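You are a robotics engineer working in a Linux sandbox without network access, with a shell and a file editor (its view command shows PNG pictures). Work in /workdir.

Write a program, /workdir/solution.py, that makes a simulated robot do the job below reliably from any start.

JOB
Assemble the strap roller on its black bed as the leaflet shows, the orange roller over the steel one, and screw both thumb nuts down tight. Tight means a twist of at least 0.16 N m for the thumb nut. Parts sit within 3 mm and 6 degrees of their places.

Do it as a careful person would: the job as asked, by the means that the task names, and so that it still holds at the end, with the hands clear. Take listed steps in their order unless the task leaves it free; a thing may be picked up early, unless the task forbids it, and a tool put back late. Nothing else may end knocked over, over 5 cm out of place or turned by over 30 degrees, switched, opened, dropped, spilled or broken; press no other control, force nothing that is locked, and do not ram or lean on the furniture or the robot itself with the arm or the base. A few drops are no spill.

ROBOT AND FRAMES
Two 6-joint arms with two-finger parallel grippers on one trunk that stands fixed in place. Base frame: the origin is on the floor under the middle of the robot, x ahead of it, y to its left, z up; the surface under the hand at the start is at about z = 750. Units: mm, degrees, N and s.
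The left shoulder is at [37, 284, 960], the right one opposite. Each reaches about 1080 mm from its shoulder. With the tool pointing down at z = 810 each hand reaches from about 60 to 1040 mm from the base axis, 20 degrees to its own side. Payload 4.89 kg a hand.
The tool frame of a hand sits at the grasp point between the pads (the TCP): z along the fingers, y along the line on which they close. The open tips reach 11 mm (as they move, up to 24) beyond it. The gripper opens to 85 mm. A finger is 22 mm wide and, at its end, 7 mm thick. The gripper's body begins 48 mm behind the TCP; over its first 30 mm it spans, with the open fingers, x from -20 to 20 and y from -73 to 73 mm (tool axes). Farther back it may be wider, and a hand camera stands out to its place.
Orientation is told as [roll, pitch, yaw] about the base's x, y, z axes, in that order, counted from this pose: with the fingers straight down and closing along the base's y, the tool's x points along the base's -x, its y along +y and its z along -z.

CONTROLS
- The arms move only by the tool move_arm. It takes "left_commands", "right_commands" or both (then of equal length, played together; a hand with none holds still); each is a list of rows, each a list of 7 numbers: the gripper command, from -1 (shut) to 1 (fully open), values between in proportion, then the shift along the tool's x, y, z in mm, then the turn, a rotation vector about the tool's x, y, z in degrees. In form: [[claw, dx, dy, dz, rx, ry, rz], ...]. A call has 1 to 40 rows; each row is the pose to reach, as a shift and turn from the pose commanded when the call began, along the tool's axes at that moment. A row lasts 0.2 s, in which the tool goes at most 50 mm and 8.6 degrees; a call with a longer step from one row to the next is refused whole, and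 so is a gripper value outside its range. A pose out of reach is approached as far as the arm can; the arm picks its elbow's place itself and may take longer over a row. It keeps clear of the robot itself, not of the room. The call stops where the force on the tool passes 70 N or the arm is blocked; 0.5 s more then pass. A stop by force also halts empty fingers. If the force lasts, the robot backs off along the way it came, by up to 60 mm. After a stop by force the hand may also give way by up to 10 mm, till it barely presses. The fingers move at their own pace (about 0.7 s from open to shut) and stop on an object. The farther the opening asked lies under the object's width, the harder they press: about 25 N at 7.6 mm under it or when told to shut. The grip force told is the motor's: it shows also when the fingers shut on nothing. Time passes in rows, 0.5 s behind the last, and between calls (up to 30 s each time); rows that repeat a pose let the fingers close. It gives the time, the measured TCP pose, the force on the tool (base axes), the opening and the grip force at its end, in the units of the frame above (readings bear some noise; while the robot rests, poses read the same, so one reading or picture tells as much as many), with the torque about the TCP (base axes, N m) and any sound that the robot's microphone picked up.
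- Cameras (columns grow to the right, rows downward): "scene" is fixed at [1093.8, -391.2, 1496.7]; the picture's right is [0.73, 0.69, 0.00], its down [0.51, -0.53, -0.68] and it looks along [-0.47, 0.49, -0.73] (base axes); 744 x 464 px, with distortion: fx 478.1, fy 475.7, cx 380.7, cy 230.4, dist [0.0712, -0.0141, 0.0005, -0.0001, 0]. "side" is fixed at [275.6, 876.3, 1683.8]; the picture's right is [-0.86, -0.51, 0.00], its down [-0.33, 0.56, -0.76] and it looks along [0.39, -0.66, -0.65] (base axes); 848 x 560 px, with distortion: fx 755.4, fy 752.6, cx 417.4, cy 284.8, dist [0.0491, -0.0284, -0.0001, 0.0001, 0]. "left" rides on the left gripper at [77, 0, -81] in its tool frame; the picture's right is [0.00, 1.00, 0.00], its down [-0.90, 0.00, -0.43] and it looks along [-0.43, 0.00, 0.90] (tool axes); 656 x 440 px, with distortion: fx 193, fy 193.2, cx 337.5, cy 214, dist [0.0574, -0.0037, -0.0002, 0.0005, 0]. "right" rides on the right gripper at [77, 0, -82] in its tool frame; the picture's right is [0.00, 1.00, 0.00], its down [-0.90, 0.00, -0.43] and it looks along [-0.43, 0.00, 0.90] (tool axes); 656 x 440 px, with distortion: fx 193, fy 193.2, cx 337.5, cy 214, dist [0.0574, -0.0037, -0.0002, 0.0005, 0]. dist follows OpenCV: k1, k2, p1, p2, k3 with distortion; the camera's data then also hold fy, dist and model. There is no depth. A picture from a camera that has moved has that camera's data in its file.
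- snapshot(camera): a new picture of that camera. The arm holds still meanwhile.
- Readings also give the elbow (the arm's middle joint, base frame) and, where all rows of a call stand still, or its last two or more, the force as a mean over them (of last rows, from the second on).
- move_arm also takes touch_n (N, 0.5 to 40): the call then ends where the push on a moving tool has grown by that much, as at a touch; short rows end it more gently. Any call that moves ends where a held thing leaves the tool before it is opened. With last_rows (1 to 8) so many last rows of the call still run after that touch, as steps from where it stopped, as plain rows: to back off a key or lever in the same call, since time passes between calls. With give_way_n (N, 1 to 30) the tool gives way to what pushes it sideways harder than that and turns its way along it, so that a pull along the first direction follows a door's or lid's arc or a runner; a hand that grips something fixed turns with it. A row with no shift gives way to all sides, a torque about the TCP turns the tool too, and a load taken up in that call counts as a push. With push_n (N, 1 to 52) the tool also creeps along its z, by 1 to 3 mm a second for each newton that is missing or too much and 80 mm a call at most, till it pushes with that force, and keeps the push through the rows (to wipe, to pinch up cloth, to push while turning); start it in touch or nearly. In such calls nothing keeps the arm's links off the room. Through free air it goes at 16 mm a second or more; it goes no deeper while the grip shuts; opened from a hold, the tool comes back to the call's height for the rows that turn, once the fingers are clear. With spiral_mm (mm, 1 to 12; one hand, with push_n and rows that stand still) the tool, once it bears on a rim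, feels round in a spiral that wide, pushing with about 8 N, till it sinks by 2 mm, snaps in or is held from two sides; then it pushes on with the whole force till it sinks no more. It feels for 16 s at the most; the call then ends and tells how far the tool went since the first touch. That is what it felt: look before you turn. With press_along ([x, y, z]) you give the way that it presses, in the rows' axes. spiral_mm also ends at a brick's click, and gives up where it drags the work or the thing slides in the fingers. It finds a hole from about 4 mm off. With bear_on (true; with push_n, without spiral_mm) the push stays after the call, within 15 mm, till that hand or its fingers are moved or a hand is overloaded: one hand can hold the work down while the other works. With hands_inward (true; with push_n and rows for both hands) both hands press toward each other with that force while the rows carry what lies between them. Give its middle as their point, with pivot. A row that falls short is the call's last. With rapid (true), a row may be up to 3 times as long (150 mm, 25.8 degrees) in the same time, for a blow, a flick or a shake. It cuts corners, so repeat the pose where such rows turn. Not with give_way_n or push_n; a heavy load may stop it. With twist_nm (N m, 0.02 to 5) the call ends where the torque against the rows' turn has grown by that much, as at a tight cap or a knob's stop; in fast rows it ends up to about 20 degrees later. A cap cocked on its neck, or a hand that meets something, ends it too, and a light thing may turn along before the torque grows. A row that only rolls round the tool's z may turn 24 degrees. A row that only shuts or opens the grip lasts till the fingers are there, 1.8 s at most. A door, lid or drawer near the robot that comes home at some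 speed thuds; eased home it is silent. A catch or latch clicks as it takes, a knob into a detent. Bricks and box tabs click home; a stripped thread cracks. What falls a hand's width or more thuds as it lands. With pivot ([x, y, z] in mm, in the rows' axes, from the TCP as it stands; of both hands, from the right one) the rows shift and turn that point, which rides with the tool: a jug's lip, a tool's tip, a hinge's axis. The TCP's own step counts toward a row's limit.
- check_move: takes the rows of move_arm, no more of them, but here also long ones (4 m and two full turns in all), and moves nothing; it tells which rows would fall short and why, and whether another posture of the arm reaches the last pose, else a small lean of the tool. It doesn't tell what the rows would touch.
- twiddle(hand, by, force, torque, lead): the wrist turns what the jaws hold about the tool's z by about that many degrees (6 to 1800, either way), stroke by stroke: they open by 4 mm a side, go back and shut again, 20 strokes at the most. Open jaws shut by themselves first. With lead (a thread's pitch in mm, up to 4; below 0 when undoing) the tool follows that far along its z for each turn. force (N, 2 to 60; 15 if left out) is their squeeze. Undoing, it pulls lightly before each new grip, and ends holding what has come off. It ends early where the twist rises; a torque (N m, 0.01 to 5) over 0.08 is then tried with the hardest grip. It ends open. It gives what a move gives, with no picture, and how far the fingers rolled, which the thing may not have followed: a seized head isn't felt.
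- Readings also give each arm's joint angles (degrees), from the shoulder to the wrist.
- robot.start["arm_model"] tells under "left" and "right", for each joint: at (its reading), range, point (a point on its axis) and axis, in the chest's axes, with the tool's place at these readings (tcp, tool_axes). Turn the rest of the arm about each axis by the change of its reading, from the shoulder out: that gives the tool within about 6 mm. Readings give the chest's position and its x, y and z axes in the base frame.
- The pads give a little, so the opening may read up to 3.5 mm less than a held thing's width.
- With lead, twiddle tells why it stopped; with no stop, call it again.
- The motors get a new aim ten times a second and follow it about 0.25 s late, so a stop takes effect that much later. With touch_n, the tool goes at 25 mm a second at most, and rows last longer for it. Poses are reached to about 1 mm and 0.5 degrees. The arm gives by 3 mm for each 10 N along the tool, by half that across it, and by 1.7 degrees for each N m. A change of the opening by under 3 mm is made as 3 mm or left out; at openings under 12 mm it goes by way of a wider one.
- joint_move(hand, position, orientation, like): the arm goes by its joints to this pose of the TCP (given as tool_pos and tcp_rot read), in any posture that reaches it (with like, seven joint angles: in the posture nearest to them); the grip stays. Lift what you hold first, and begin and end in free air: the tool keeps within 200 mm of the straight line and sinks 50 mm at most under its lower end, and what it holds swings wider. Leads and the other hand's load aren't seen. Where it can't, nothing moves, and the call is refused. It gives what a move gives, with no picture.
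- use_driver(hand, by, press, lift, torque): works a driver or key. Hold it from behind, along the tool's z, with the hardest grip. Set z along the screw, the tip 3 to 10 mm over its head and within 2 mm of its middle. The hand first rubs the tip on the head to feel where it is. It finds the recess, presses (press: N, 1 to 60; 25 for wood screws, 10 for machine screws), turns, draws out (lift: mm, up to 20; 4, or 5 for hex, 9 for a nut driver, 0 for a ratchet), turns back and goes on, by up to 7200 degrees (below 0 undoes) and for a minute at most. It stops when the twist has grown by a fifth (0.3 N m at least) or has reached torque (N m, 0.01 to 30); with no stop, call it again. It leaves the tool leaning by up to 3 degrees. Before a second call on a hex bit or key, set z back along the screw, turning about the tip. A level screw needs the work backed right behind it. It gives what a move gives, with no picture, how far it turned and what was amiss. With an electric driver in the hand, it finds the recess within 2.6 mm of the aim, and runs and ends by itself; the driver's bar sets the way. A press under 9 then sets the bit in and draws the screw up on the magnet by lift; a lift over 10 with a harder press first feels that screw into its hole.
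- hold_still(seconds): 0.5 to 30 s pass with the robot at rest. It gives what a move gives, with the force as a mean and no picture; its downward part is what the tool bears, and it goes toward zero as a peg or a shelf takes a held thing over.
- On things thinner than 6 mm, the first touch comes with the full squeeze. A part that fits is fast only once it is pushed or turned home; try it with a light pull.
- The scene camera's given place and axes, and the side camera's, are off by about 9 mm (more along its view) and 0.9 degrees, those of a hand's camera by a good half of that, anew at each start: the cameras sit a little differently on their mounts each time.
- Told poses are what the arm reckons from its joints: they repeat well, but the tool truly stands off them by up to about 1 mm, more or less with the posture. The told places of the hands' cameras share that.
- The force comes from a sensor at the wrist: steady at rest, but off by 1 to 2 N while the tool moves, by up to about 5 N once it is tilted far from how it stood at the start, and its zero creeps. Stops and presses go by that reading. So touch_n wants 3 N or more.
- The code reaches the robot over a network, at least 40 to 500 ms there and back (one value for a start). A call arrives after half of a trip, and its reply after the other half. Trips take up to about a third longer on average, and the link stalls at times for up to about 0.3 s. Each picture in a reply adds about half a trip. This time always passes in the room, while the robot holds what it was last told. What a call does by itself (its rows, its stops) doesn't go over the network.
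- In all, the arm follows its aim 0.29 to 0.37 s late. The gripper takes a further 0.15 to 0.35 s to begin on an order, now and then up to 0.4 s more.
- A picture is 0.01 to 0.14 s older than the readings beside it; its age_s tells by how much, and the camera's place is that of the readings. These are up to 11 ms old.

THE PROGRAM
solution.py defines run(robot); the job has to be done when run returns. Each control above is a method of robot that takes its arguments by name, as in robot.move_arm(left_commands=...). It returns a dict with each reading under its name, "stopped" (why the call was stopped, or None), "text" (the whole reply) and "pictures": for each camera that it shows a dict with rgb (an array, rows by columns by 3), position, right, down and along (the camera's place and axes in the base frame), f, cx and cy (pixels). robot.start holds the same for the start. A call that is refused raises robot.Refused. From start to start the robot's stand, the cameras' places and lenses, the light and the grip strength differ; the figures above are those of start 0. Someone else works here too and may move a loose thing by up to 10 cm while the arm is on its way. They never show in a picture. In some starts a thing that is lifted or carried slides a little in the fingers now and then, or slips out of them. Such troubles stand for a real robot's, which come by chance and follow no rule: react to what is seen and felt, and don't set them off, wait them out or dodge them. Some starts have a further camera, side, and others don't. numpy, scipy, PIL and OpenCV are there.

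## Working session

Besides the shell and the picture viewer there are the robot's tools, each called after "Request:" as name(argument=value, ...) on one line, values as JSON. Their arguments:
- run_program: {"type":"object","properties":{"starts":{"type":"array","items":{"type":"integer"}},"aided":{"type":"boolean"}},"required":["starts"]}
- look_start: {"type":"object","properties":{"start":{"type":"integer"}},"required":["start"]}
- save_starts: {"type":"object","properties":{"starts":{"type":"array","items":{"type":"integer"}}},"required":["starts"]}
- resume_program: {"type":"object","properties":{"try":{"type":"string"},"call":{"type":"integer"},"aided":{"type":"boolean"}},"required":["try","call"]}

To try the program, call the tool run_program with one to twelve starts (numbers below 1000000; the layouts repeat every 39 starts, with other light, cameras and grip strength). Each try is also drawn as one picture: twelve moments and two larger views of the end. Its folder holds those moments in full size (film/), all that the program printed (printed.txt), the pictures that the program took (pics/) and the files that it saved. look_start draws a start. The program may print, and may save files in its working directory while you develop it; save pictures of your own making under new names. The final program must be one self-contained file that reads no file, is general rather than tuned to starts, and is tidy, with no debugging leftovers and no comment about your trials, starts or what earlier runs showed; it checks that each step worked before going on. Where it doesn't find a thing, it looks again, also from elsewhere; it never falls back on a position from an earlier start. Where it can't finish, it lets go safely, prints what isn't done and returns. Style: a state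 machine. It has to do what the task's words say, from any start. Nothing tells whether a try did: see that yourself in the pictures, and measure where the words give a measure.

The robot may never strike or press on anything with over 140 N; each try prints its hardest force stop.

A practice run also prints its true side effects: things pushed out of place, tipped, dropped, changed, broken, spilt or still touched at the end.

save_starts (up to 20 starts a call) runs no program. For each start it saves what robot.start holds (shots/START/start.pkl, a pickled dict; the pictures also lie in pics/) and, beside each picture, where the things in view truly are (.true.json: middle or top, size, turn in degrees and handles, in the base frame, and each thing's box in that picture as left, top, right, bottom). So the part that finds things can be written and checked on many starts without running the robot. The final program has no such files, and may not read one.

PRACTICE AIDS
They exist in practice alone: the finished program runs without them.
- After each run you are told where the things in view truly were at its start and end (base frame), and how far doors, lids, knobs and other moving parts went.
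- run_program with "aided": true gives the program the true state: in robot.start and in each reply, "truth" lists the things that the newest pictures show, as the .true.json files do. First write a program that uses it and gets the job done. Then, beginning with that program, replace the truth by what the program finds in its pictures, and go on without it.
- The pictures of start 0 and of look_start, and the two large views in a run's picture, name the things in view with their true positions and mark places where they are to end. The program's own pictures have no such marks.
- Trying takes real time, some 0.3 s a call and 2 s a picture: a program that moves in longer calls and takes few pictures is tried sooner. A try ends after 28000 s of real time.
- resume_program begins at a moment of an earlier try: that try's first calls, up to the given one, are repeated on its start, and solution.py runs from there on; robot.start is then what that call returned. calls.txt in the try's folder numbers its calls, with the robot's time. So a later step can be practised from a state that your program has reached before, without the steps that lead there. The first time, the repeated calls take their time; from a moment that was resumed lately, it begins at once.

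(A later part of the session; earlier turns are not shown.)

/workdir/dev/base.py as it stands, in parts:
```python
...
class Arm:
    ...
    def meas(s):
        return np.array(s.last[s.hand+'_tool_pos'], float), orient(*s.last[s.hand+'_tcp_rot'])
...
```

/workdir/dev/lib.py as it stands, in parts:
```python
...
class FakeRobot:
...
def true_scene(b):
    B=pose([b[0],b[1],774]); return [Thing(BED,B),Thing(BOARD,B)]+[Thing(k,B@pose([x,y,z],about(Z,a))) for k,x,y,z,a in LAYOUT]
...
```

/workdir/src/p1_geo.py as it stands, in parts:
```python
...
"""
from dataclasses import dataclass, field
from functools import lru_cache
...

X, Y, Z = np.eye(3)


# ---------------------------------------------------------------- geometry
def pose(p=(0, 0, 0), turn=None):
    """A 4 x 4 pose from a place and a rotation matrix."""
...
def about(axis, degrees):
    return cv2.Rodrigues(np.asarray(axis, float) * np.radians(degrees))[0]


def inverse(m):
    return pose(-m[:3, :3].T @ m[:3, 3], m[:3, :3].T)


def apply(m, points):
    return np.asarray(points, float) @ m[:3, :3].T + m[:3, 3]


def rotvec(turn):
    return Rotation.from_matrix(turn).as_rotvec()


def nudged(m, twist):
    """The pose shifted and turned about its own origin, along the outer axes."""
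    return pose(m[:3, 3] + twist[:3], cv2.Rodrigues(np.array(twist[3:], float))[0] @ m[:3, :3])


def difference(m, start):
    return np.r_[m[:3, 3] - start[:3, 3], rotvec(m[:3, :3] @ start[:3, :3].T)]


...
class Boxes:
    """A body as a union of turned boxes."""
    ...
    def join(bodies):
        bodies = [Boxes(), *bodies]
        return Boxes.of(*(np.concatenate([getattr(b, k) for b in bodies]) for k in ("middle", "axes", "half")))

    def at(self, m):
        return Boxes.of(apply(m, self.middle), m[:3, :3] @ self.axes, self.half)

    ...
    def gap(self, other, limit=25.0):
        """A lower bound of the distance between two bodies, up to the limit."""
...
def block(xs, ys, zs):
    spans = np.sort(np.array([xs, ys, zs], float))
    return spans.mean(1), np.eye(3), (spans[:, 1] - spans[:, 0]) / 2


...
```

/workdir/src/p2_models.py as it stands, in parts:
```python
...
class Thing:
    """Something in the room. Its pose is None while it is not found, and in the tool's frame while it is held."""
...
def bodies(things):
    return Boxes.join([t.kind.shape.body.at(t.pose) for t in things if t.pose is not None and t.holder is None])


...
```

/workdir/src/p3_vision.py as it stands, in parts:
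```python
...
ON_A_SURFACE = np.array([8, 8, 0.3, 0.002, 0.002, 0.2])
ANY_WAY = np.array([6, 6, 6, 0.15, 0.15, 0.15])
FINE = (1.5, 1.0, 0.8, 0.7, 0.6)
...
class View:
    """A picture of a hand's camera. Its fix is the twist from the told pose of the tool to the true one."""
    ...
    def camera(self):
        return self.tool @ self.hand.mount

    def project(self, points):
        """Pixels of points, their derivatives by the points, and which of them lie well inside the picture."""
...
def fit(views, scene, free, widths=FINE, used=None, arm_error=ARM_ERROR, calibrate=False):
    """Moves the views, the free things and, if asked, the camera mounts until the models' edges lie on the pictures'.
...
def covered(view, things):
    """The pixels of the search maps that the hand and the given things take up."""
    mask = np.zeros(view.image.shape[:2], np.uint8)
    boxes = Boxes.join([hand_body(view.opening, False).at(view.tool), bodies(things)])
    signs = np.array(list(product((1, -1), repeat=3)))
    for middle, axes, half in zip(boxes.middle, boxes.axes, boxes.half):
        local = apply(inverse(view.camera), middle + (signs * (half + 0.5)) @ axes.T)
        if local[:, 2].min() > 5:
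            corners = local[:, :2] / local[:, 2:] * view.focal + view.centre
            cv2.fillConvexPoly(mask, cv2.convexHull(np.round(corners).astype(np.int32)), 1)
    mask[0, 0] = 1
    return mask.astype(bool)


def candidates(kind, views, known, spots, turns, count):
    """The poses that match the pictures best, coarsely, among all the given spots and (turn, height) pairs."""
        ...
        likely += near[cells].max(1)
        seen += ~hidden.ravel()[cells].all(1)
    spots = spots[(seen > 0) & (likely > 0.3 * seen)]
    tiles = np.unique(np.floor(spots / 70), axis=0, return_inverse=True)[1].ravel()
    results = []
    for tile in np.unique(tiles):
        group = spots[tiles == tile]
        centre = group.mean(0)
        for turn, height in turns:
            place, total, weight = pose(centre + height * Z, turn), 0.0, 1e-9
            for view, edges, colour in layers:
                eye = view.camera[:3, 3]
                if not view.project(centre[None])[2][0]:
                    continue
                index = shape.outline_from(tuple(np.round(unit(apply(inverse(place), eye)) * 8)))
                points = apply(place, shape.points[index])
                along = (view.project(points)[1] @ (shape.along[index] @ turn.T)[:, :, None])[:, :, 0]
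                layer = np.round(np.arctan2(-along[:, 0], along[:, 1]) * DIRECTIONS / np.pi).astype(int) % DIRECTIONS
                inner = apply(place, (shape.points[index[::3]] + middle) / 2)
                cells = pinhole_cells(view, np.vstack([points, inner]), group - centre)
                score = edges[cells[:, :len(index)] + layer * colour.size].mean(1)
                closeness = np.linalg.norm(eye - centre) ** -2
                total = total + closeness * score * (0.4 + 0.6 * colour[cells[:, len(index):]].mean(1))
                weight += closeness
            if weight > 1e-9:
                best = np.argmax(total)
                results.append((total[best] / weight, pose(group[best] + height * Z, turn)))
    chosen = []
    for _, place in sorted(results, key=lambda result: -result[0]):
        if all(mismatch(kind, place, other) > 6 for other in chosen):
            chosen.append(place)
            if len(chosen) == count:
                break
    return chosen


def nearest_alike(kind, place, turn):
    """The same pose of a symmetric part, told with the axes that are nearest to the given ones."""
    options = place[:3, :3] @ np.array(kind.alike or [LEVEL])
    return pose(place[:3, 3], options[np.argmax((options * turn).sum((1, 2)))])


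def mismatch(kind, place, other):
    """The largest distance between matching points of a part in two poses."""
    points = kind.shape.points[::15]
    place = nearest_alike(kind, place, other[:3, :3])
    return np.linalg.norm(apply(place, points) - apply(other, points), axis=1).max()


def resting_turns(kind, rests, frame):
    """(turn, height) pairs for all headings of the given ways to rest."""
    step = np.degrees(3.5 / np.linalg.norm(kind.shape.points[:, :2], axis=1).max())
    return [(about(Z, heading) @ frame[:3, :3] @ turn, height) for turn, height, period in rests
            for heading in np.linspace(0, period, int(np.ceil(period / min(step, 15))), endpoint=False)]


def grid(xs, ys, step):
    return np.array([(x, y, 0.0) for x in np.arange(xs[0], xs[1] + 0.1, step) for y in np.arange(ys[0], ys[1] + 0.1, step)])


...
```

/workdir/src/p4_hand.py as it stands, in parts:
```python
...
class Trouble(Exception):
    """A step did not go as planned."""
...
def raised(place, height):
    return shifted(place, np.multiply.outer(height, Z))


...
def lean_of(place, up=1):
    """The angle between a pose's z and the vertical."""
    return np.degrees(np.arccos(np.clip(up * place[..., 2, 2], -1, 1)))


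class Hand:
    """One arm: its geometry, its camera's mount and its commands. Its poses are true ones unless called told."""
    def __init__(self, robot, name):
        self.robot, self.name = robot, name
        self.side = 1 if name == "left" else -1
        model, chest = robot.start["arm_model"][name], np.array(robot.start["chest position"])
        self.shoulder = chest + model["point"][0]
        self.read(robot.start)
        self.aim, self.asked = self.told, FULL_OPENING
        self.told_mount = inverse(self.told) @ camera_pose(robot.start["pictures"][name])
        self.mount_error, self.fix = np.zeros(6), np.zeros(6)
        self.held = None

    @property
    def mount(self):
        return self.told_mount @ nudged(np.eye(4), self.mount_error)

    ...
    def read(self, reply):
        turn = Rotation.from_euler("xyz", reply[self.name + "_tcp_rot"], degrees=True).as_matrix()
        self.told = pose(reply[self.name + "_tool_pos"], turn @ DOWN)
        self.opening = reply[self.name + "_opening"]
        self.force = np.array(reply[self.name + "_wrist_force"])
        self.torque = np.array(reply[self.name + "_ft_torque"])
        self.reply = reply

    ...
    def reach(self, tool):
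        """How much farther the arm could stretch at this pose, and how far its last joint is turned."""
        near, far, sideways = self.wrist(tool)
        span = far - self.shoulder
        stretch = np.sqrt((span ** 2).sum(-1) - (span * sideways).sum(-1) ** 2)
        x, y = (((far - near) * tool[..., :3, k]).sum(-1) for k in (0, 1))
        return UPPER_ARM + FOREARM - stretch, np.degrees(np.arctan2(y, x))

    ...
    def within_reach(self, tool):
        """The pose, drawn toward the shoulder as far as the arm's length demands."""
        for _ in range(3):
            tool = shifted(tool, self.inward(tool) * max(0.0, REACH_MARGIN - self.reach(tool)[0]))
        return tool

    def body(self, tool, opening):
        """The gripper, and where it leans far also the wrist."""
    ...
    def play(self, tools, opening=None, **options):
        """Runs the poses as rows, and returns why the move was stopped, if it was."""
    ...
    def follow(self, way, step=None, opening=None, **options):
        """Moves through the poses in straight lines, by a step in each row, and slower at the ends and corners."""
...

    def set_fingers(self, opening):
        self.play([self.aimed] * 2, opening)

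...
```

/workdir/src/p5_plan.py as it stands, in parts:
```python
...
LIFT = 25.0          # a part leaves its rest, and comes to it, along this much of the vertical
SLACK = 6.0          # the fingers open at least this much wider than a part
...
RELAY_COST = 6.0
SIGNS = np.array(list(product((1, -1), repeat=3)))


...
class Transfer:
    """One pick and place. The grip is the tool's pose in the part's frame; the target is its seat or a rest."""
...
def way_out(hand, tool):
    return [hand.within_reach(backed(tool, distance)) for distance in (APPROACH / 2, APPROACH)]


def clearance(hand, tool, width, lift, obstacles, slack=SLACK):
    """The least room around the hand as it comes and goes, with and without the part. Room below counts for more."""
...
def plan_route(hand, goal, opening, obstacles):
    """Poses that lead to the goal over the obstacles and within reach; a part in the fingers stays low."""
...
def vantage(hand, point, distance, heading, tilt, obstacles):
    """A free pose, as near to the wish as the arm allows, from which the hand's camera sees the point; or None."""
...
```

```bash
cd /workdir; python3 - <<'E'
s=open('src/p3_vision.py').read()
old=s[s.index("        for turn, height in turns:\n            place, total"):s.index("                index = shape.outline_from")]
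new='''        nearest = sorted((layer for layer in layers if layer[0].project(centre[None])[2][0]),
                         key=lambda layer: np.linalg.norm(layer[0].camera[:3, 3] - centre))[:3]
        for turn, height in turns if nearest else []:
            place, total, weight = pose(centre + height * Z, turn), 0.0, 0.0
            for view, edges, colour in nearest:
                eye = view.camera[:3, 3]
'''
s=s.replace(old,new)
s=s.replace('''            if weight > 1e-9:
                best = np.argmax(total)
                results.append((total[best] / weight, pose(group[best] + height * Z, turn)))
''','''            best = np.argmax(total)
            results.append((total[best] / weight, pose(group[best] + height * Z, turn)))
''')
s=s.replace("    signs = np.array(list(product((1, -1), repeat=3)))\n","").replace("(signs * (half + 0.5))","(SIGNS * (half + 0.5))")
open('src/p3_vision.py','w').write(s)
s=open('src/p5_plan.py').read()
s=s.replace("SIGNS = np.array(list(product((1, -1), repeat=3)))\n","")
open('src/p5_plan.py','w').write(s)
s=open('src/p1_geo.py').read()
s=s.replace("X, Y, Z = np.eye(3)\n","X, Y, Z = np.eye(3)\nSIGNS = np.array(list(product((1, -1), repeat=3)))\n")
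s=s.replace("from dataclasses","from collections import Counter\nfrom dataclasses")
open('src/p1_geo.py','w').write(s)
E
cat > src/p6_room.py <<'E'


# ---------------------------------------------------------------- the workplace

SURE = 0.45          # evidence from which a pose is believed
BED_SPREAD = np.array([8, 8, 1.0, 0.001, 0.001, 0.05])
IN_THE_FINGERS = np.array([3, 0.7, 3, 0.015, 0.08, 0.015])


def within(points, xs, ys):
    return (points[:, 0] > xs[0]) & (points[:, 0] < xs[1]) & (points[:, 1] > ys[0]) & (points[:, 1] < ys[1])


class Room:
    """What is known of the workplace, and the ways to find out more."""

    def __init__(self, robot):
        self.hands = [Hand(robot, "left"), Hand(robot, "right")]
        self.bed, self.board = Thing(BED), Thing(BOARD)
        self.parts = [Thing(step.kind) for step in STEPS]
        self.things = [self.bed, self.board, *self.parts]

    def obstacles(self, but=None):
        return bodies(thing for thing in self.things if thing is not but)

    def unexplored(self):
        """The obstacles, and a layer over the whole workplace in which a part that is not found may stand."""
        layer = Boxes([block((-400, 400), (-700, 500), (-BOARD_THICK, 75))])
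        return Boxes.join([self.obstacles()] + ([] if self.board.pose is None else [layer.at(self.board.pose)]))

    def go(self, hand, goal, opening=None, obstacles=None):
        obstacles = self.obstacles() if obstacles is None else obstacles
        if hand.follow(plan_route(hand, goal, max(hand.opening, opening or 0), obstacles), opening=opening):
            raise Trouble(f"the {hand.name} hand was stopped on its way")

    def park(self, hand):
        place = pose([430, 380 * hand.side, 1100], DOWN)
        if np.linalg.norm(hand.tool[:3, 3] - place[:3, 3]) > 30:
            self.go(hand, place, obstacles=self.unexplored())

    def travel(self, hand, goal, opening=None, obstacles=None):
        self.park(self.hands[hand is self.hands[0]])
        self.go(hand, goal, opening, obstacles)

    def hand_for(self, point):
        return max(self.hands, key=lambda hand: hand.reach(pose(point, DOWN))[0])

    def view_of(self, hand, point, distance, heading=0.0, tilt=0.0):
        goal = vantage(hand, point, distance, heading, tilt, self.unexplored())
        if goal is None:
            raise Trouble("there is no place to look from")
        self.travel(hand, goal, FULL_OPENING, self.unexplored())
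        return hand.look()

    def register(self, view):
        """Corrects the view, and with it the hand's pose, by the things that stand fast."""
        fit([view], self.things, {}, (2.0,) + FINE, [t for t in self.things if t.step or t not in self.parts])
        view.hand.fix = view.fix.copy()
        return view

    def look(self, hand):
        return self.register(hand.look())

    def bed_in(self, view, spots, headings):
        bed = Thing(BED)
        places = candidates(BED, [view], [], spots, [(about(Z, heading), 0.0) for heading in headings], 5)
        return best_pose(bed, places, [view], [bed], ON_A_SURFACE * [1, 1, 10, 1, 1, 1])

    def find_bed(self):
        level = TABLE_Z + BOARD_THICK
        for (x, y), spread in zip(((600, 80), (600, -120), (620, 260), (520, 0)), (30, 30, 30, 180)):
            hand = self.hand_for([x, y, level])
            self.travel(hand, pose([x, y, level + 270], about(Y, -15) @ DOWN))
            spots = grid((x + 20, x + 420), (y - 300, y + 300), 4) + level * Z
            score, place = self.bed_in(hand.look(), spots, np.arange(-spread, spread, 3))
            if score > SURE:
                self.bed.pose = self.board.pose = pose([*place[:2, 3], level], place[:3, :3])
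                return
        raise Trouble("the bed is not in sight")

    def calibrate(self):
        """Looks at the bed from all sides, and finds its pose and the cameras' mounts that agree with all views."""
        views = []
        for hand in self.hands:
            matched = 0
            for heading, tilt in ((0, 25), (80, 0), (0, -8), (-80, 0), (45, 15), (-45, 15), (110, 10), (-110, 10)):
                view = self.view_of(hand, apply(self.bed.pose, [0, 0, 45]), 240, heading, tilt)
                yaw = np.degrees(rotvec(self.bed.pose[:3, :3])[2])
                score, place = self.bed_in(view, apply(self.bed.pose, grid((-24, 24), (-24, 24), 2)), yaw + np.arange(-3, 4))
                if score > SURE:
                    view.fix = difference(self.bed.pose @ inverse(place) @ view.tool, view.told)
                    views.append(view)
                    matched += 1
                    fit(views, self.things, {self.bed: BED_SPREAD}, FINE[:3], [self.bed], calibrate=True)
                if matched == 4:
                    break
            else:
                raise Trouble(f"the {hand.name} camera does not show the bed well enough")
        self.board.pose = self.bed.pose
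        fit(views, self.things, {self.bed: BED_SPREAD, self.board: BED_SPREAD}, calibrate=True)
        return views

    def spots(self, xs, ys):
        """Places in a range of the board's frame, each on the surface that lies there: bed, board or table."""
        local = grid(xs, ys, 2.5)
        local[:, 2] = np.where(within(local, BOARD_X, BOARD_Y), 0, -BOARD_THICK)
        spots = apply(self.board.pose, local)
        spots[within(apply(inverse(self.bed.pose), spots), BED_X, BED_Y), 2] += BED_TOP
        return spots

    def locate(self, part, views, spots, rests):
        """Searches the pictures for a part that is missing, and tells whether it is found."""
        known = [t for t in self.things if t.pose is not None and t.holder is None and t is not self.board]
        places = candidates(part.kind, views, known, spots, resting_turns(part.kind, rests, self.board.pose), 6)
        places = [place for place in places if part.kind.shape.body.at(place).gap(bodies(known), 1.0) > -4]
        score, place = best_pose(part, places, views, self.things, ON_A_SURFACE)
        if score > SURE:
            part.pose = place
        return score > SURE

    def find_parts(self, views):
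        """Looks along the board, finds the parts on it, and refines the calibration with them."""
        scans = []
        for y in np.linspace(BOARD_Y[1] - 60, BOARD_Y[0] + 60, 5):
            point = apply(self.board.pose, [0, y, 10])
            scans.append(self.register(self.view_of(self.hand_for(point), point, 230)))
        spots = self.spots(BOARD_X, BOARD_Y)
        for part in sorted(self.parts, key=lambda part: part.kind.colour == "grey"):
            self.locate(part, scans, spots, part.kind.rests[:1])
        free = {part: ON_A_SURFACE for part in self.parts if part.pose is not None}
        fit(views + scans, self.things, {self.bed: BED_SPREAD / 3, self.board: BED_SPREAD / 3, **free}, calibrate=True)

    def confirm(self, part, view, spread=ON_A_SURFACE):
        """Refines a loose part's pose in a new picture; where it is no longer there, it counts as missing."""
        score, place = best_pose(part, [part.pose], [view], self.things, spread)
        part.last_seen = part.pose[:3, 3]
        part.pose = place if score > SURE else None
        return score > SURE

    def search(self, part):
        """Looks for a missing part, first around where it was, then along the board and the table."""
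        if part.last_seen is None:
            part.last_seen = self.board.pose[:3, 3]
        x, y, _ = apply(inverse(self.board.pose), part.last_seen)
        others = sorted(product((0, -150), range(250, -551, -160)), key=lambda c: np.hypot(c[0] - x, c[1] - y) - c[0])
        for x, y in [(np.clip(x, -200, 40), y), *others]:
            point = apply(self.board.pose, [x, y, 10])
            hand = self.hand_for(point)
            views = [self.register(self.view_of(hand, point, 250, heading)) for heading in (-35, 35)]
            if self.locate(part, views, self.spots((x - 130, x + 130), (y - 130, y + 130)), part.kind.rests):
                return
        raise Trouble("a part is nowhere to be seen")

    def measure_held(self, view):
        """Finds how the part sits in the fingers, also where it has slid."""
        part, tool = view.hand.held, view.tool
        expected, slides = part.place(tool), np.arange(-15, 15.1, 1.0)
        spots = expected[:3, 3] + np.array([x * tool[:3, 0] + z * tool[:3, 2] for x in slides for z in slides])
        turns = [(about(tool[:3, 1], angle) @ expected[:3, :3], 0.0) for angle in range(-30, 31, 3)]
        places = [inverse(tool) @ place for place in candidates(part.kind, [view], [], spots, turns, 3)]
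        score, place = best_pose(part, [part.pose], [view], self.things, IN_THE_FINGERS)
        other_score, other = best_pose(part, places, [view], self.things, IN_THE_FINGERS)
        if other_score > score + 0.05:
            score, place = other_score, other
        if score < SURE:
            raise Trouble("the part cannot be made out in the fingers")
        part.pose = place
E
cat > src/p7_job.py <<'E'


# ---------------------------------------------------------------- the job

TOUCH = 5.0          # N


class Job:
    """The state machine. Each state is a method that returns the next."""

    def __init__(self, robot):
        self.robot, self.room = robot, Room(robot)
        self.step = self.part = self.transfer = None
        self.troubles = Counter()

    def run(self):
        state = self.survey
        while state:
            state = state()

    @property
    def hand(self):
        return self.transfer.hand

    @property
    def seat(self):
        return self.room.bed.pose @ self.step.seat

    @property
    def entry(self):
        """How far above its target the part first meets something."""
        return self.step.entry if self.transfer.to_seat else 0.0

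    @property
    def height(self):
        return self.part.place()[2, 3] - self.transfer.target[2, 3]

    def lift_for(self, part):
        """How far a part has to rise to come free: a part in or near its seat must leave its guides."""
        offset = part.place()[:3, 3] - self.seat[:3, 3]
        return max(LIFT, self.step.entry + 8 - offset[2]) if np.linalg.norm(offset[:2]) < 15 else LIFT

    def plan(self, part):
        room = self.room
        return plan_transfer(part, self.step, self.seat, room.hands, room.board.pose, room.obstacles(part), self.lift_for(part))

    def slack_at(self, tool):
        """The widest opening beyond the part's width that leaves the hand as much room as it can have."""
        gaps = {slack: min(6.0, clearance(self.hand, tool, self.transfer.width, 0, self.room.obstacles(self.part), slack))
                for slack in (SLACK, 10.0, 16.0)}
        return max(slack for slack, gap in gaps.items() if gap >= gaps[SLACK] - 0.5)

    def survey(self):
        self.room.find_bed()
        self.room.find_parts(self.room.calibrate())
        return self.choose

    def choose(self):
        parts = self.room.parts
        self.step = next((step for step in STEPS if all(part.step is not step for part in parts)), None)
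        if self.step is None:
            return self.finish
        loose = [part for part in parts if part.kind is self.step.kind and part.step is None]
        for self.part in loose:
            if self.part.pose is None:
                return self.search
        for self.part in sorted(loose, key=lambda part: np.linalg.norm(part.pose[:3, 3] - self.seat[:3, 3])):
            self.transfer = self.plan(self.part)
            if self.transfer:
                return self.approach
        raise Trouble("no grip is free")

    def search(self):
        self.room.search(self.part)
        return self.choose

    def approach(self):
        """Goes to the start of the way in, and makes sure from there that the part lies where it is thought to."""
        room, hand, part, transfer = self.room, self.hand, self.part, self.transfer
        tool = transfer.source @ transfer.grip
        room.travel(hand, way_out(hand, tool)[-1], transfer.width + self.slack_at(tool))
        if not room.confirm(part, room.look(hand)) or mismatch(part.kind, part.pose, transfer.source) > 5:
            return self.choose
        part.pose = transfer.source = nearest_alike(part.kind, part.pose, transfer.source[:3, :3])
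        return self.grasp

    def grasp(self):
        hand, part, transfer = self.hand, self.part, self.transfer
        tool = transfer.source @ transfer.grip
        halfway, start = way_out(hand, tool)
        hand.follow([start], 8.0)
        if hand.follow([halfway, tool], 4.0, touch_n=TOUCH):
            raise Trouble("the fingers met something on their way in")
        hand.set_fingers(0.0)
        if not -3.5 < hand.opening - transfer.width < 2:
            raise Trouble("the fingers did not close on the part")
        lift = self.lift_for(part)
        part.pose, part.holder, hand.held = inverse(hand.tool) @ part.pose, hand, part
        part.pose[1, 3] = inverse(transfer.grip)[1, 3]
        hand.follow([raised(hand.aimed, lift)], 8.0)
        return self.carry

    def carry(self):
        hand, transfer = self.hand, self.transfer
        self.room.travel(hand, hand.within_reach(raised(transfer.target @ transfer.grip, self.entry + 18)))
        return self.align

    def align(self):
        """Measures the part and its target in one picture, and holds the part right above the target."""
        hand, part = self.hand, self.part
        self.room.measure_held(self.room.look(hand))
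        if mismatch(part.kind, inverse(self.transfer.grip), part.pose) > 4:
            self.transfer = self.plan(part)
            if self.transfer is None:
                raise Trouble("the part cannot be set down as it sits in the fingers")
            return self.carry
        self.transfer.grip = inverse(part.pose)
        hand.settle(raised(self.transfer.target @ self.transfer.grip, self.entry + 5))
        return self.lower

    def lower(self):
        """Lowers the part by touch, slowly where it enters its guides and where it lands."""
        hand, bottom = self.hand, self.entry if self.part.kind is NUT else 0.0
        for height, step in ((self.entry - 6, 1.5), (15.0, 5.0), (-3.0, 1.5)):
            drop = self.height - max(height, bottom - 5)
            if drop > 1 and hand.follow([raised(hand.aimed, -drop)], step, touch_n=TOUCH):
                break
        if self.height > bottom + 1.5:
            return self.feel
        return self.screw if self.part.kind is NUT and self.transfer.to_seat else self.release

    def feel(self):
        hand = self.hand
        hand.play([hand.aimed] * 2, push_n=10.0, spiral_mm=2.5, press_along=(-hand.tool[2, :3]).tolist())
        if self.height > self.entry - 1.5:
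            raise Trouble("the part does not go in")
        return self.lower

    def screw(self):
        hand = self.hand
        hand.read(self.robot.twiddle(hand=hand.name, by=720, force=15, lead=1.25))
        return None

    def release(self):
        hand, part = self.hand, self.part
        opening = self.transfer.width + min(10.0, self.slack_at(hand.tool))
        part.pose, part.holder, hand.held = part.place(), None, None
        hand.set_fingers(opening)
        hand.follow(way_out(hand, hand.aimed), 12.0)
        return self.check

    def check(self):
        """Looks at the part that was let go; it counts as mounted only where it is seen in its seat."""
        room, part, to_seat = self.room, self.part, self.transfer.to_seat
        if room.confirm(part, room.look(self.hand), ANY_WAY / 3 if to_seat else ON_A_SURFACE):
            if to_seat and mismatch(part.kind, part.pose, self.seat) < 3:
                part.step = self.step
        return self.choose

    def finish(self):
        for hand in self.room.hands:
            self.room.park(hand)


def run(robot):
    Job(robot).run()
E
python3 - <<'E'
s=open('/workdir/src/p4_hand.py').read()
s=s.replace('''    def set_fingers(self''','''    def settle(self, goal):
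        """Goes to a pose nearby, and makes up for what a load or friction holds the arm back."""
        self.follow([goal], 8.0)
        error = difference(goal, self.tool)
        if np.linalg.norm(error[:3]) > 0.7:
            self.play([nudged(self.aimed, error)] * 2)

    def set_fingers(self''')
s=s.replace("        self.held = None\n","        self.held = None\n",1)
open('/workdir/src/p4_hand.py','w').write(s)
E
cat > dev/trace.py <<'E'


# ---- development tracing
import pickle, time, traceback
np.set_printoptions(precision=2, suppress=True, linewidth=200)
NAMES={CHEEK:'cheek',STEEL:'steel',RUBBER:'rubber',PAD:'pad',BRIDGE:'bridge',NUT:'nut',GUIDE:'guide',BED:'bed',BOARD:'board'}
def p6(m): return np.r_[m[:3,3],np.degrees(rotvec(m[:3,:3]))]
def t6(t): return np.r_[t[:3],np.degrees(t[3:])]
class Spy:
    def __init__(s,robot): s.r=robot; s.start=robot.start; s.Refused=robot.Refused; s.n=0; s.pics=0; s.clock=0
    def __getattr__(s,name):
        f=getattr(s.r,name)
        def g(**kw):
            s.n+=1; r=f(**kw); s.clock=r.get('clock',s.clock)
            if name=='snapshot': s.pics+=1; print(f"    #{s.n} pic {s.pics} {kw['camera']}"); return r
            h=kw.get('hand') or ('left' if 'left_commands' in kw else 'right')
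            o={k:(np.round(v,2).tolist() if not isinstance(v,(str,bool)) else v) for k,v in kw.items() if not k.endswith('commands') and k!='hand'}
            print(f"    #{s.n} t={r['clock']} {name[:4]} {h[0]} n={len(kw.get(h+'_commands',[]))} {o or ''} p={r[h+'_tool_pos']} r={r[h+'_tcp_rot']} F={r[h+'_wrist_force']} T={r[h+'_ft_torque']} o={r[h+'_opening']}", r['stopped'] or '')
            extra=[l for l in r['text'].split('\n') if not l.startswith(('left_','right_','clock','chest'))]
            if name!='move_arm' or 'spiral_mm' in kw or 'sound' in r['text'] or 'heard' in r['text']: print('      TEXT',' | '.join(extra)[:700])
            return r
        return g
def wrap(cls,name,after):
    f=getattr(cls,name)
    def g(self,*a,**k):
        t=time.process_time(); r=f(self,*a,**k); after(self,a,r,time.process_time()-t); return r
    g.__name__=name; setattr(cls,name,g)
_best=best_pose
def best_pose(thing,places,views,scene,spread):
    r=_best(thing,places,views,scene,spread)
    if r[1] is not None: print(f"      best {NAMES[thing.kind]} of {len(places)} ev={r[0]:.2f}",p6(r[1]),'' if thing.pose is None else f"d={t6(difference(r[1],thing.pose))}")
    else: print(f"      best {NAMES[thing.kind]} of {len(places)} none")
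    return r
_plan=plan_transfer
def plan_transfer(part,step,*a,**k):
    t=time.process_time(); r=_plan(part,step,*a,**k)
    if r: print(f"  PLAN {step.name} {r.hand.name} w{r.width} cost {r.cost:.1f} lean {lean_of(r.source@r.grip,-1):.0f} {lean_of(r.target@r.grip,-1):.0f} seat={r.to_seat} target",p6(r.target),f"{time.process_time()-t:.1f}s")
    else: print('  PLAN none',step.name)
    return r
wrap(Room,'register',lambda s,a,r,t:print('      fix',t6(r.fix)))
def _cal(s,a,r,t):
    print(f'  CAL {t:.1f}s bed',p6(s.bed.pose),'board',p6(s.board.pose),[t6(h.mount_error) for h in s.hands])
    for p in s.parts:
        if p.pose is not None: print('     ',NAMES[p.kind],p6(p.pose))
wrap(Room,'calibrate',_cal); wrap(Room,'find_parts',_cal)
wrap(Hand,'settle',lambda s,a,r,t:print('      settled err',t6(difference(s.tool,a[0]))))
STATES=[n for n in 'survey choose search approach grasp carry align lower feel screw release check finish tighten recover give_up start_thread run_down inspect'.split() if hasattr(Job,n)]
def freeze(job):
    rm=job.room; ix=lambda l,x: None if x is None else l.index(x); tr=job.transfer
    return dict(n=job.robot.n,hands=[{k:v for k,v in vars(h).items() if k not in('robot','held','reply')} for h in rm.hands],
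        things=[dict(vars(t),kind=None,holder=ix(rm.hands,t.holder),step=ix(STEPS,t.step)) for t in rm.things],step=ix(STEPS,job.step),part=ix(rm.things,job.part),
        transfer=tr and dict(vars(tr),hand=ix(rm.hands,tr.hand)))
import copy
FROZEN=[]
def state(name):
    f=getattr(Job,name)
    def g(self,*a):
        print(f"== {name} [{self.step.name if self.step else ''}] #{self.robot.n} t={self.robot.clock}")
        FROZEN.append((name,copy.deepcopy(freeze(self)))); pickle.dump(FROZEN,open('states.pkl','wb'))
        try: r=f(self,*a)
        except Trouble as e: print('  TROUBLE',repr(e)); raise
        if name in('lower','feel','screw') and self.part.holder: print('      height',round(self.height,2),'off',t6(difference(self.part.place(),self.transfer.target)))
        if name=='check' and self.part.pose is not None and self.transfer.to_seat: print('      CHECK',self.step.name,'off',t6(difference(nearest_alike(self.part.kind,self.part.pose,self.seat[:3,:3]),self.seat)),'seated',self.part.step is not None)
        return r
    g.__name__=name; setattr(Job,name,g)
for _n in STATES: state(_n)
def thaw(robot,fz):
    job=Job.__new__(Job); real=robot.start
    robot.start=pickle.load(open('/workdir/shots/0/start.pkl','rb')); Job.__init__(job,robot); robot.start=real; rm=job.room; robot.n=fz['n']
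    for h,d in zip(rm.hands,fz['hands']): vars(h).update(d)
    for t,d in zip(rm.things,fz['things']):
        vars(t).update(d,kind=t.kind,holder=None if d['holder'] is None else rm.hands[d['holder']],step=None if d['step'] is None else STEPS[d['step']])
        if t.holder: t.holder.held=t
    job.step=None if fz['step'] is None else STEPS[fz['step']]; job.part=None if fz['part'] is None else rm.things[fz['part']]
    if fz['transfer']: job.transfer=Transfer(**dict(fz['transfer'],hand=rm.hands[fz['transfer']['hand']]))
    return job
def run(robot):
    try: Job(Spy(robot)).run()
    except Exception: print(traceback.format_exc())
E
cat > build.sh <<'E'
#!/bin/bash
# build.sh [dev [extra.py]]
cd /workdir; cat src/p[0-9]*.py > solution.py
if [ "$1" = dev ]; then cat dev/trace.py >> solution.py; [ -n "$2" ] && cat "$2" >> solution.py; fi
python3 -c "exec(open('solution.py').read())" && wc -l solution.py
E
chmod +x build.sh; ./build.sh dev
```

```text
1526 solution.py
```

```bash
cd /workdir; cat > dev/t5.py <<'E'
exec(open('/workdir/dev/lib.py').read()); exec(open('/workdir/dev/trace.py').read())
R=FakeRobot(pickle.load(open('/workdir/shots/18/start.pkl','rb'))); rm=Room(R); H={h.name:h for h in rm.hands}
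shots=pickle.load(open('/workdir/runs/005_start18/shots.pkl','rb')); P,T,mount,fix=pickle.load(open('/workdir/dev/meas.pkl','rb'))
V=[View(H[s[0]],s[2]) for s in shots]; B=true_scene((760,55))[0].pose
for i,(v,s) in enumerate(zip(V,shots)):
    if v.camera[2,3]>774+190: print(i,s[0],s[1],np.round(v.camera[:3,3]-B[:3,3]))
for i in (0,1,2,3):
    t=time.time(); rm.bed_in(V[i],grid((620,1020),(-220,380),4)+774*Z,np.arange(-30,30,3)); print(time.time()-t)
for n in H: H[n].mount_error=mount[n]
rm.bed.pose=rm.board.pose=B
vs=[rm.register(v) for v in V if v.camera[2,3]>774+170]
sp=rm.spots(BOARD_X,BOARD_Y)
for part in sorted(rm.parts, key=lambda part: part.kind.colour == "grey"):
    t=time.time(); rm.locate(part,vs,sp,part.kind.rests[:1]); print(time.time()-t)
E
python3 dev/t5.py
```

```text
1 left chL [ 38. 169. 252.]
7 left studL [-30.  61. 205.]
8 left studL [ 11.  69. 217.]
9 left studL [  2.  25. 209.]
13 left bed [-119.   -2.  203.]
16 left studR [-30. -64. 205.]
17 left studR [  1. -99. 210.]
22 right chR [  40. -118.  195.]
23 right chR [  19. -205.  213.]
25 right steel [  51. -216.  208.]
      best bed of 5 ev=0.41 [952.79 259.62 772.06  -0.09   0.02  -6.85] 
0.5099830627441406
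      best bed of 5 ev=0.41 [ 818.66 -114.09  773.95    0.08   -0.01    0.94] 
0.6255321502685547
      best bed of 5 ev=0.43 [841.07 189.16 773.22   0.02  -0.03  -6.07] 
0.29575681686401367
      best bed of 5 ev=0.63 [763.35  62.41 774.19  -0.09   0.11   0.13] 
0.274658203125
      fix [-0.72 -0.51 -1.08  0.09  0.08 -0.09]
      fix [-0.63 -0.23 -0.01  0.06 -0.13  0.02]
      fix [-0.42  0.12  0.09  0.01 -0.09  0.06]
      fix [-0.54  0.12 -0.37 -0.01 -0.01  0.01]
      fix [ 0.18  0.39  0.17  0.09  0.01 -0.02]
      fix [-0.59  0.28  0.05  0.01  0.05 -0.02]
      fix [-0.51 -0.17 -0.1   0.    0.03 -0.  ]
      fix [-0.82  0.34 -0.24  0.06 -0.09 -0.03]
      fix [-0.16  0.72 -0.36  0.09 -0.03  0.03]
      fix [-0.8   0.59  0.04  0.01  0.04 -0.01]
      fix [-0.12  0.1   0.87  0.12  0.07 -0.05]
      fix [-0.73 -0.3   0.22  0.04 -0.07  0.03]
      fix [ 0.03 -0.42 -1.6  -0.34 -0.19 -0.32]
      fix [-0.66 -0.05 -0.49 -0.11 -0.06  0.04]
      best cheek of 6 ev=0.72 [804.95 204.92 811.09  -0.03  -0.09  -0.01] 
2.940070152282715
      best cheek of 6 ev=0.71 [805.14 -76.54 810.74   0.14   0.29 -89.83] 
1.6938199996948242
      best rubber of 6 ev=0.67 [ 757.19 -180.21  791.98   -0.07   -0.01    0.06] 
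1.5035357475280762
      best pad of 6 ev=0.66 [722.71 -71.77 787.34   0.02   0.01   0.12] 
0.9994194507598877
      best pad of 6 ev=0.62 [722.93 204.95 788.14  -0.01  -0.01   0.34] 
0.9930152893066406
      best nut of 6 ev=0.64 [ 817.22 -275.39  781.85    0.      0.01   12.4 ] 
0.8457460403442383
      best nut of 6 ev=0.51 [ 816.84 -335.07  782.44   -0.02   -0.01   -0.04] 
0.8231616020202637
      best guide of 6 ev=0.71 [ 729.91 -325.36  796.87   -0.07    0.06   89.92] 
1.155428409576416
      best steel of 6 ev=0.63 [ 817.42 -180.11  792.06   -0.01    0.      0.04] 
4.073039293289185
      best bridge of 6 ev=0.64 [ 705.37 -190.15  787.16    0.16    0.13    0.17] 
5.648807048797607
```

Request:
run_program(starts=[18], aided=true)

```text
start 18: the program ran to its end; ended at 1027 s after 258 calls; force stops 0; side effects: sr cheek1 is still touched; picture: runs/007_start18/film.png
truly, at the start (base frame, mm): slotted cheek middle [805.0, 205.0, 811.0], turned 90.0 degrees; brass pressure pad middle [723.0, 205.0, 788.0], turned -90.0 degrees; slotted cheek middle [805.0, -77.0, 811.0], turned 0.0 degrees; brass pressure pad middle [723.0, -72.0, 788.0], turned -90.0 degrees; steel roller middle [817.0, -180.0, 793.0], turned -166.0 degrees; rubber roller middle [757.0, -180.0, 793.0], turned -166.0 degrees; bridge bar middle [705.0, -190.0, 788.0], turned -90.0 degrees; strap guide middle [730.0, -325.0, 797.0], turned 0.0 degrees; thumb nut middle [817.0, -275.0, 782.0], turned -90.0 degrees; thumb nut middle [817.0, -335.0, 782.0], turned -90.0 degrees; roller bed middle [760.0, 55.0, 846.0], turned -90.0 degrees; cream project board middle [858.0, -60.0, 774.0], turned -90.0 degrees; narrow cloth offcut middle [865.0, 271.0, 751.0],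 its own corners [[795.0, 325.0, 751.0], [849.0, 222.0, 752.0], [932.0, 251.0, 750.0], [934.0, 305.0, 762.0]], 100% lying open
truly, at the end (base frame, mm): slotted cheek middle [834.0, 132.0, 817.0], turned 89.0 degrees; brass pressure pad middle [723.0, 205.0, 788.0], turned -90.0 degrees; slotted cheek middle [772.0, 110.0, 955.0], turned 89.0 degrees; brass pressure pad middle [723.0, -72.0, 788.0], turned -90.0 degrees; steel roller middle [817.0, -180.0, 793.0], turned -164.0 degrees; rubber roller middle [757.0, -180.0, 793.0], turned -164.0 degrees; bridge bar middle [705.0, -190.0, 788.0], turned -90.0 degrees; strap guide middle [730.0, -325.0, 798.0], turned 0.0 degrees; thumb nut middle [817.0, -275.0, 782.0], turned -90.0 degrees; thumb nut middle [817.0, -335.0, 782.0], turned -90.0 degrees; roller bed middle [756.0, 60.0, 846.0], turned -87.0 degrees; leaflet middle [951.0, -23.0, 932.0], turned -93.0 degrees; cream project board middle [857.0, -60.0, 774.0], turned -90.0 degrees; narrow cloth offcut middle [865.0, 271.0, 751.0], its own corners [[795.0, 325.0, 751.0], [849.0, 222.0, 752.0], [932.0, 251.0, 750.0], [934.0, 305.0, 762.0]], 100% lying open; large cloth offcut middle [965.0, 223.0, 754.0], its own corners [[919.0, 305.0, 761.0], [880.0, 200.0, 753.0], [1033.0, 114.0, 752.0], [1042.0, 260.0, 751.0]], 100% lying open; curl of ravelled yarn middle [903.0, 297.0, 755.0], its own corners [[904.0, 309.0, 753.0], [890.0, 296.0, 751.0], [899.0, 286.0, 755.0], [921.0, 295.0, 760.0]], 100% lying open
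6.4, 107.5, 927.9] r=[0.4, 3.0, -87.8] F=[-0.2, -0.7, -0.2] T=[0.11, -0.02, 0.0] o=57.6 
    #250 t=997.9 move l n=14 {'touch_n': 5.0} p=[765.7, 109.9, 872.7] r=[0.4, 3.0, -87.8] F=[-0.3, -1.0, -0.1] T=[0.15, -0.04, 0.0] o=57.6 
    #251 t=1000.1 move l n=2  p=[765.6, 109.9, 872.8] r=[0.4, 3.0, -87.8] F=[-0.6, -0.9, 0.0] T=[0.14, -0.07, -0.01] o=41.9 
    #252 t=1004.0 move l n=16  p=[765.5, 110.0, 998.7] r=[0.4, 2.9, -87.8] F=[-0.4, -0.7, -2.9] T=[0.1, -0.04, -0.03] o=41.9 
== carry [left cheek] #252 t=1004.0
    #253 t=1005.4 move l n=3  p=[772.0, 102.1, 1008.3] r=[0.0, 3.0, -90.2] F=[-0.3, -0.5, -2.8] T=[0.06, -0.01, -0.02] o=41.9 
== align [left cheek] #253 t=1005.4
    #254 pic 55 left
      fix [ 0.77  0.37 -0.45 -0.01  0.12  0.08]
      best cheek of 1 ev=0.71 [  3.6   -0.73  36.94 125.95 125.95   3.12] d=[ 0.23 -0.73  2.65 -0.21  0.53 -0.05]
      best cheek of 3 ev=0.71 [  3.57  -0.73  36.99 125.96 125.93   3.09] d=[ 0.2  -0.73  2.7  -0.23  0.54 -0.06]
    #255 t=1006.8 move l n=2  p=[773.1, 101.9, 997.4] r=[0.0, 3.0, -90.2] F=[0.1, -1.1, -1.9] T=[0.14, 0.02, 0.01] o=41.9 
    #256 t=1007.9 move l n=2  p=[772.5, 103.3, 998.1] r=[0.3, 2.4, -90.2] F=[0.0, -0.7, -2.0] T=[0.09, 0.0, 0.0] o=41.9 
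      settled err [-0.13  0.44  0.22 -0.3  -0.25 -0.18]
== lower [left cheek] #256 t=1007.9
    #257 t=1010.1 move l n=8 {'touch_n': 5.0} p=[772.5, 103.2, 992.2] r=[0.3, 2.4, -90.2] F=[-0.5, -1.1, -1.8] T=[0.15, -0.08, 0.01] o=41.9 stopped in row 8 (left hand): the force on the tool changed by as much as was asked; the commanded pose now lies on the row's line, as far along as the tool got
      height 119.29 off [  0.05   0.15 119.29  -0.3   -0.25  -0.18]
== feel [left cheek] #257 t=1010.1
    #258 t=1027.4 move l n=2 {'push_n': 10.0, 'spiral_mm': 2.5, 'press_along': [-0.04, -0.0, 1.0]} p=[772.0, 104.8, 991.7] r=[0.0, 2.4, -91.1] F=[-2.7, -2.1, 5.4] T=[0.17, 0.17, 0.03] o=41.9 
      TEXT left joints allow a turn about the tool's z of: [100.0, -250.0] | the left tool went since the first touch: [-0.5, 1.8, -0.4]
  TROUBLE Trouble('the part does not go in')
Traceback (most recent call last):
  File "solution.py", line 1525, in run
    try: Job(Spy(robot)).run()
         ~~~~~~~~~~~~~~~~~~~^^
  File "solution.py", line 1300, in run
    state = state()
  File "solution.py", line 1507, in g
    try: r=f(self,*a)
           ~^^^^^^^^^
  File "solution.py", line 1417, in feel
    raise Trouble("the part does not go in")
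<run_path>.Trouble: the part does not go in
```

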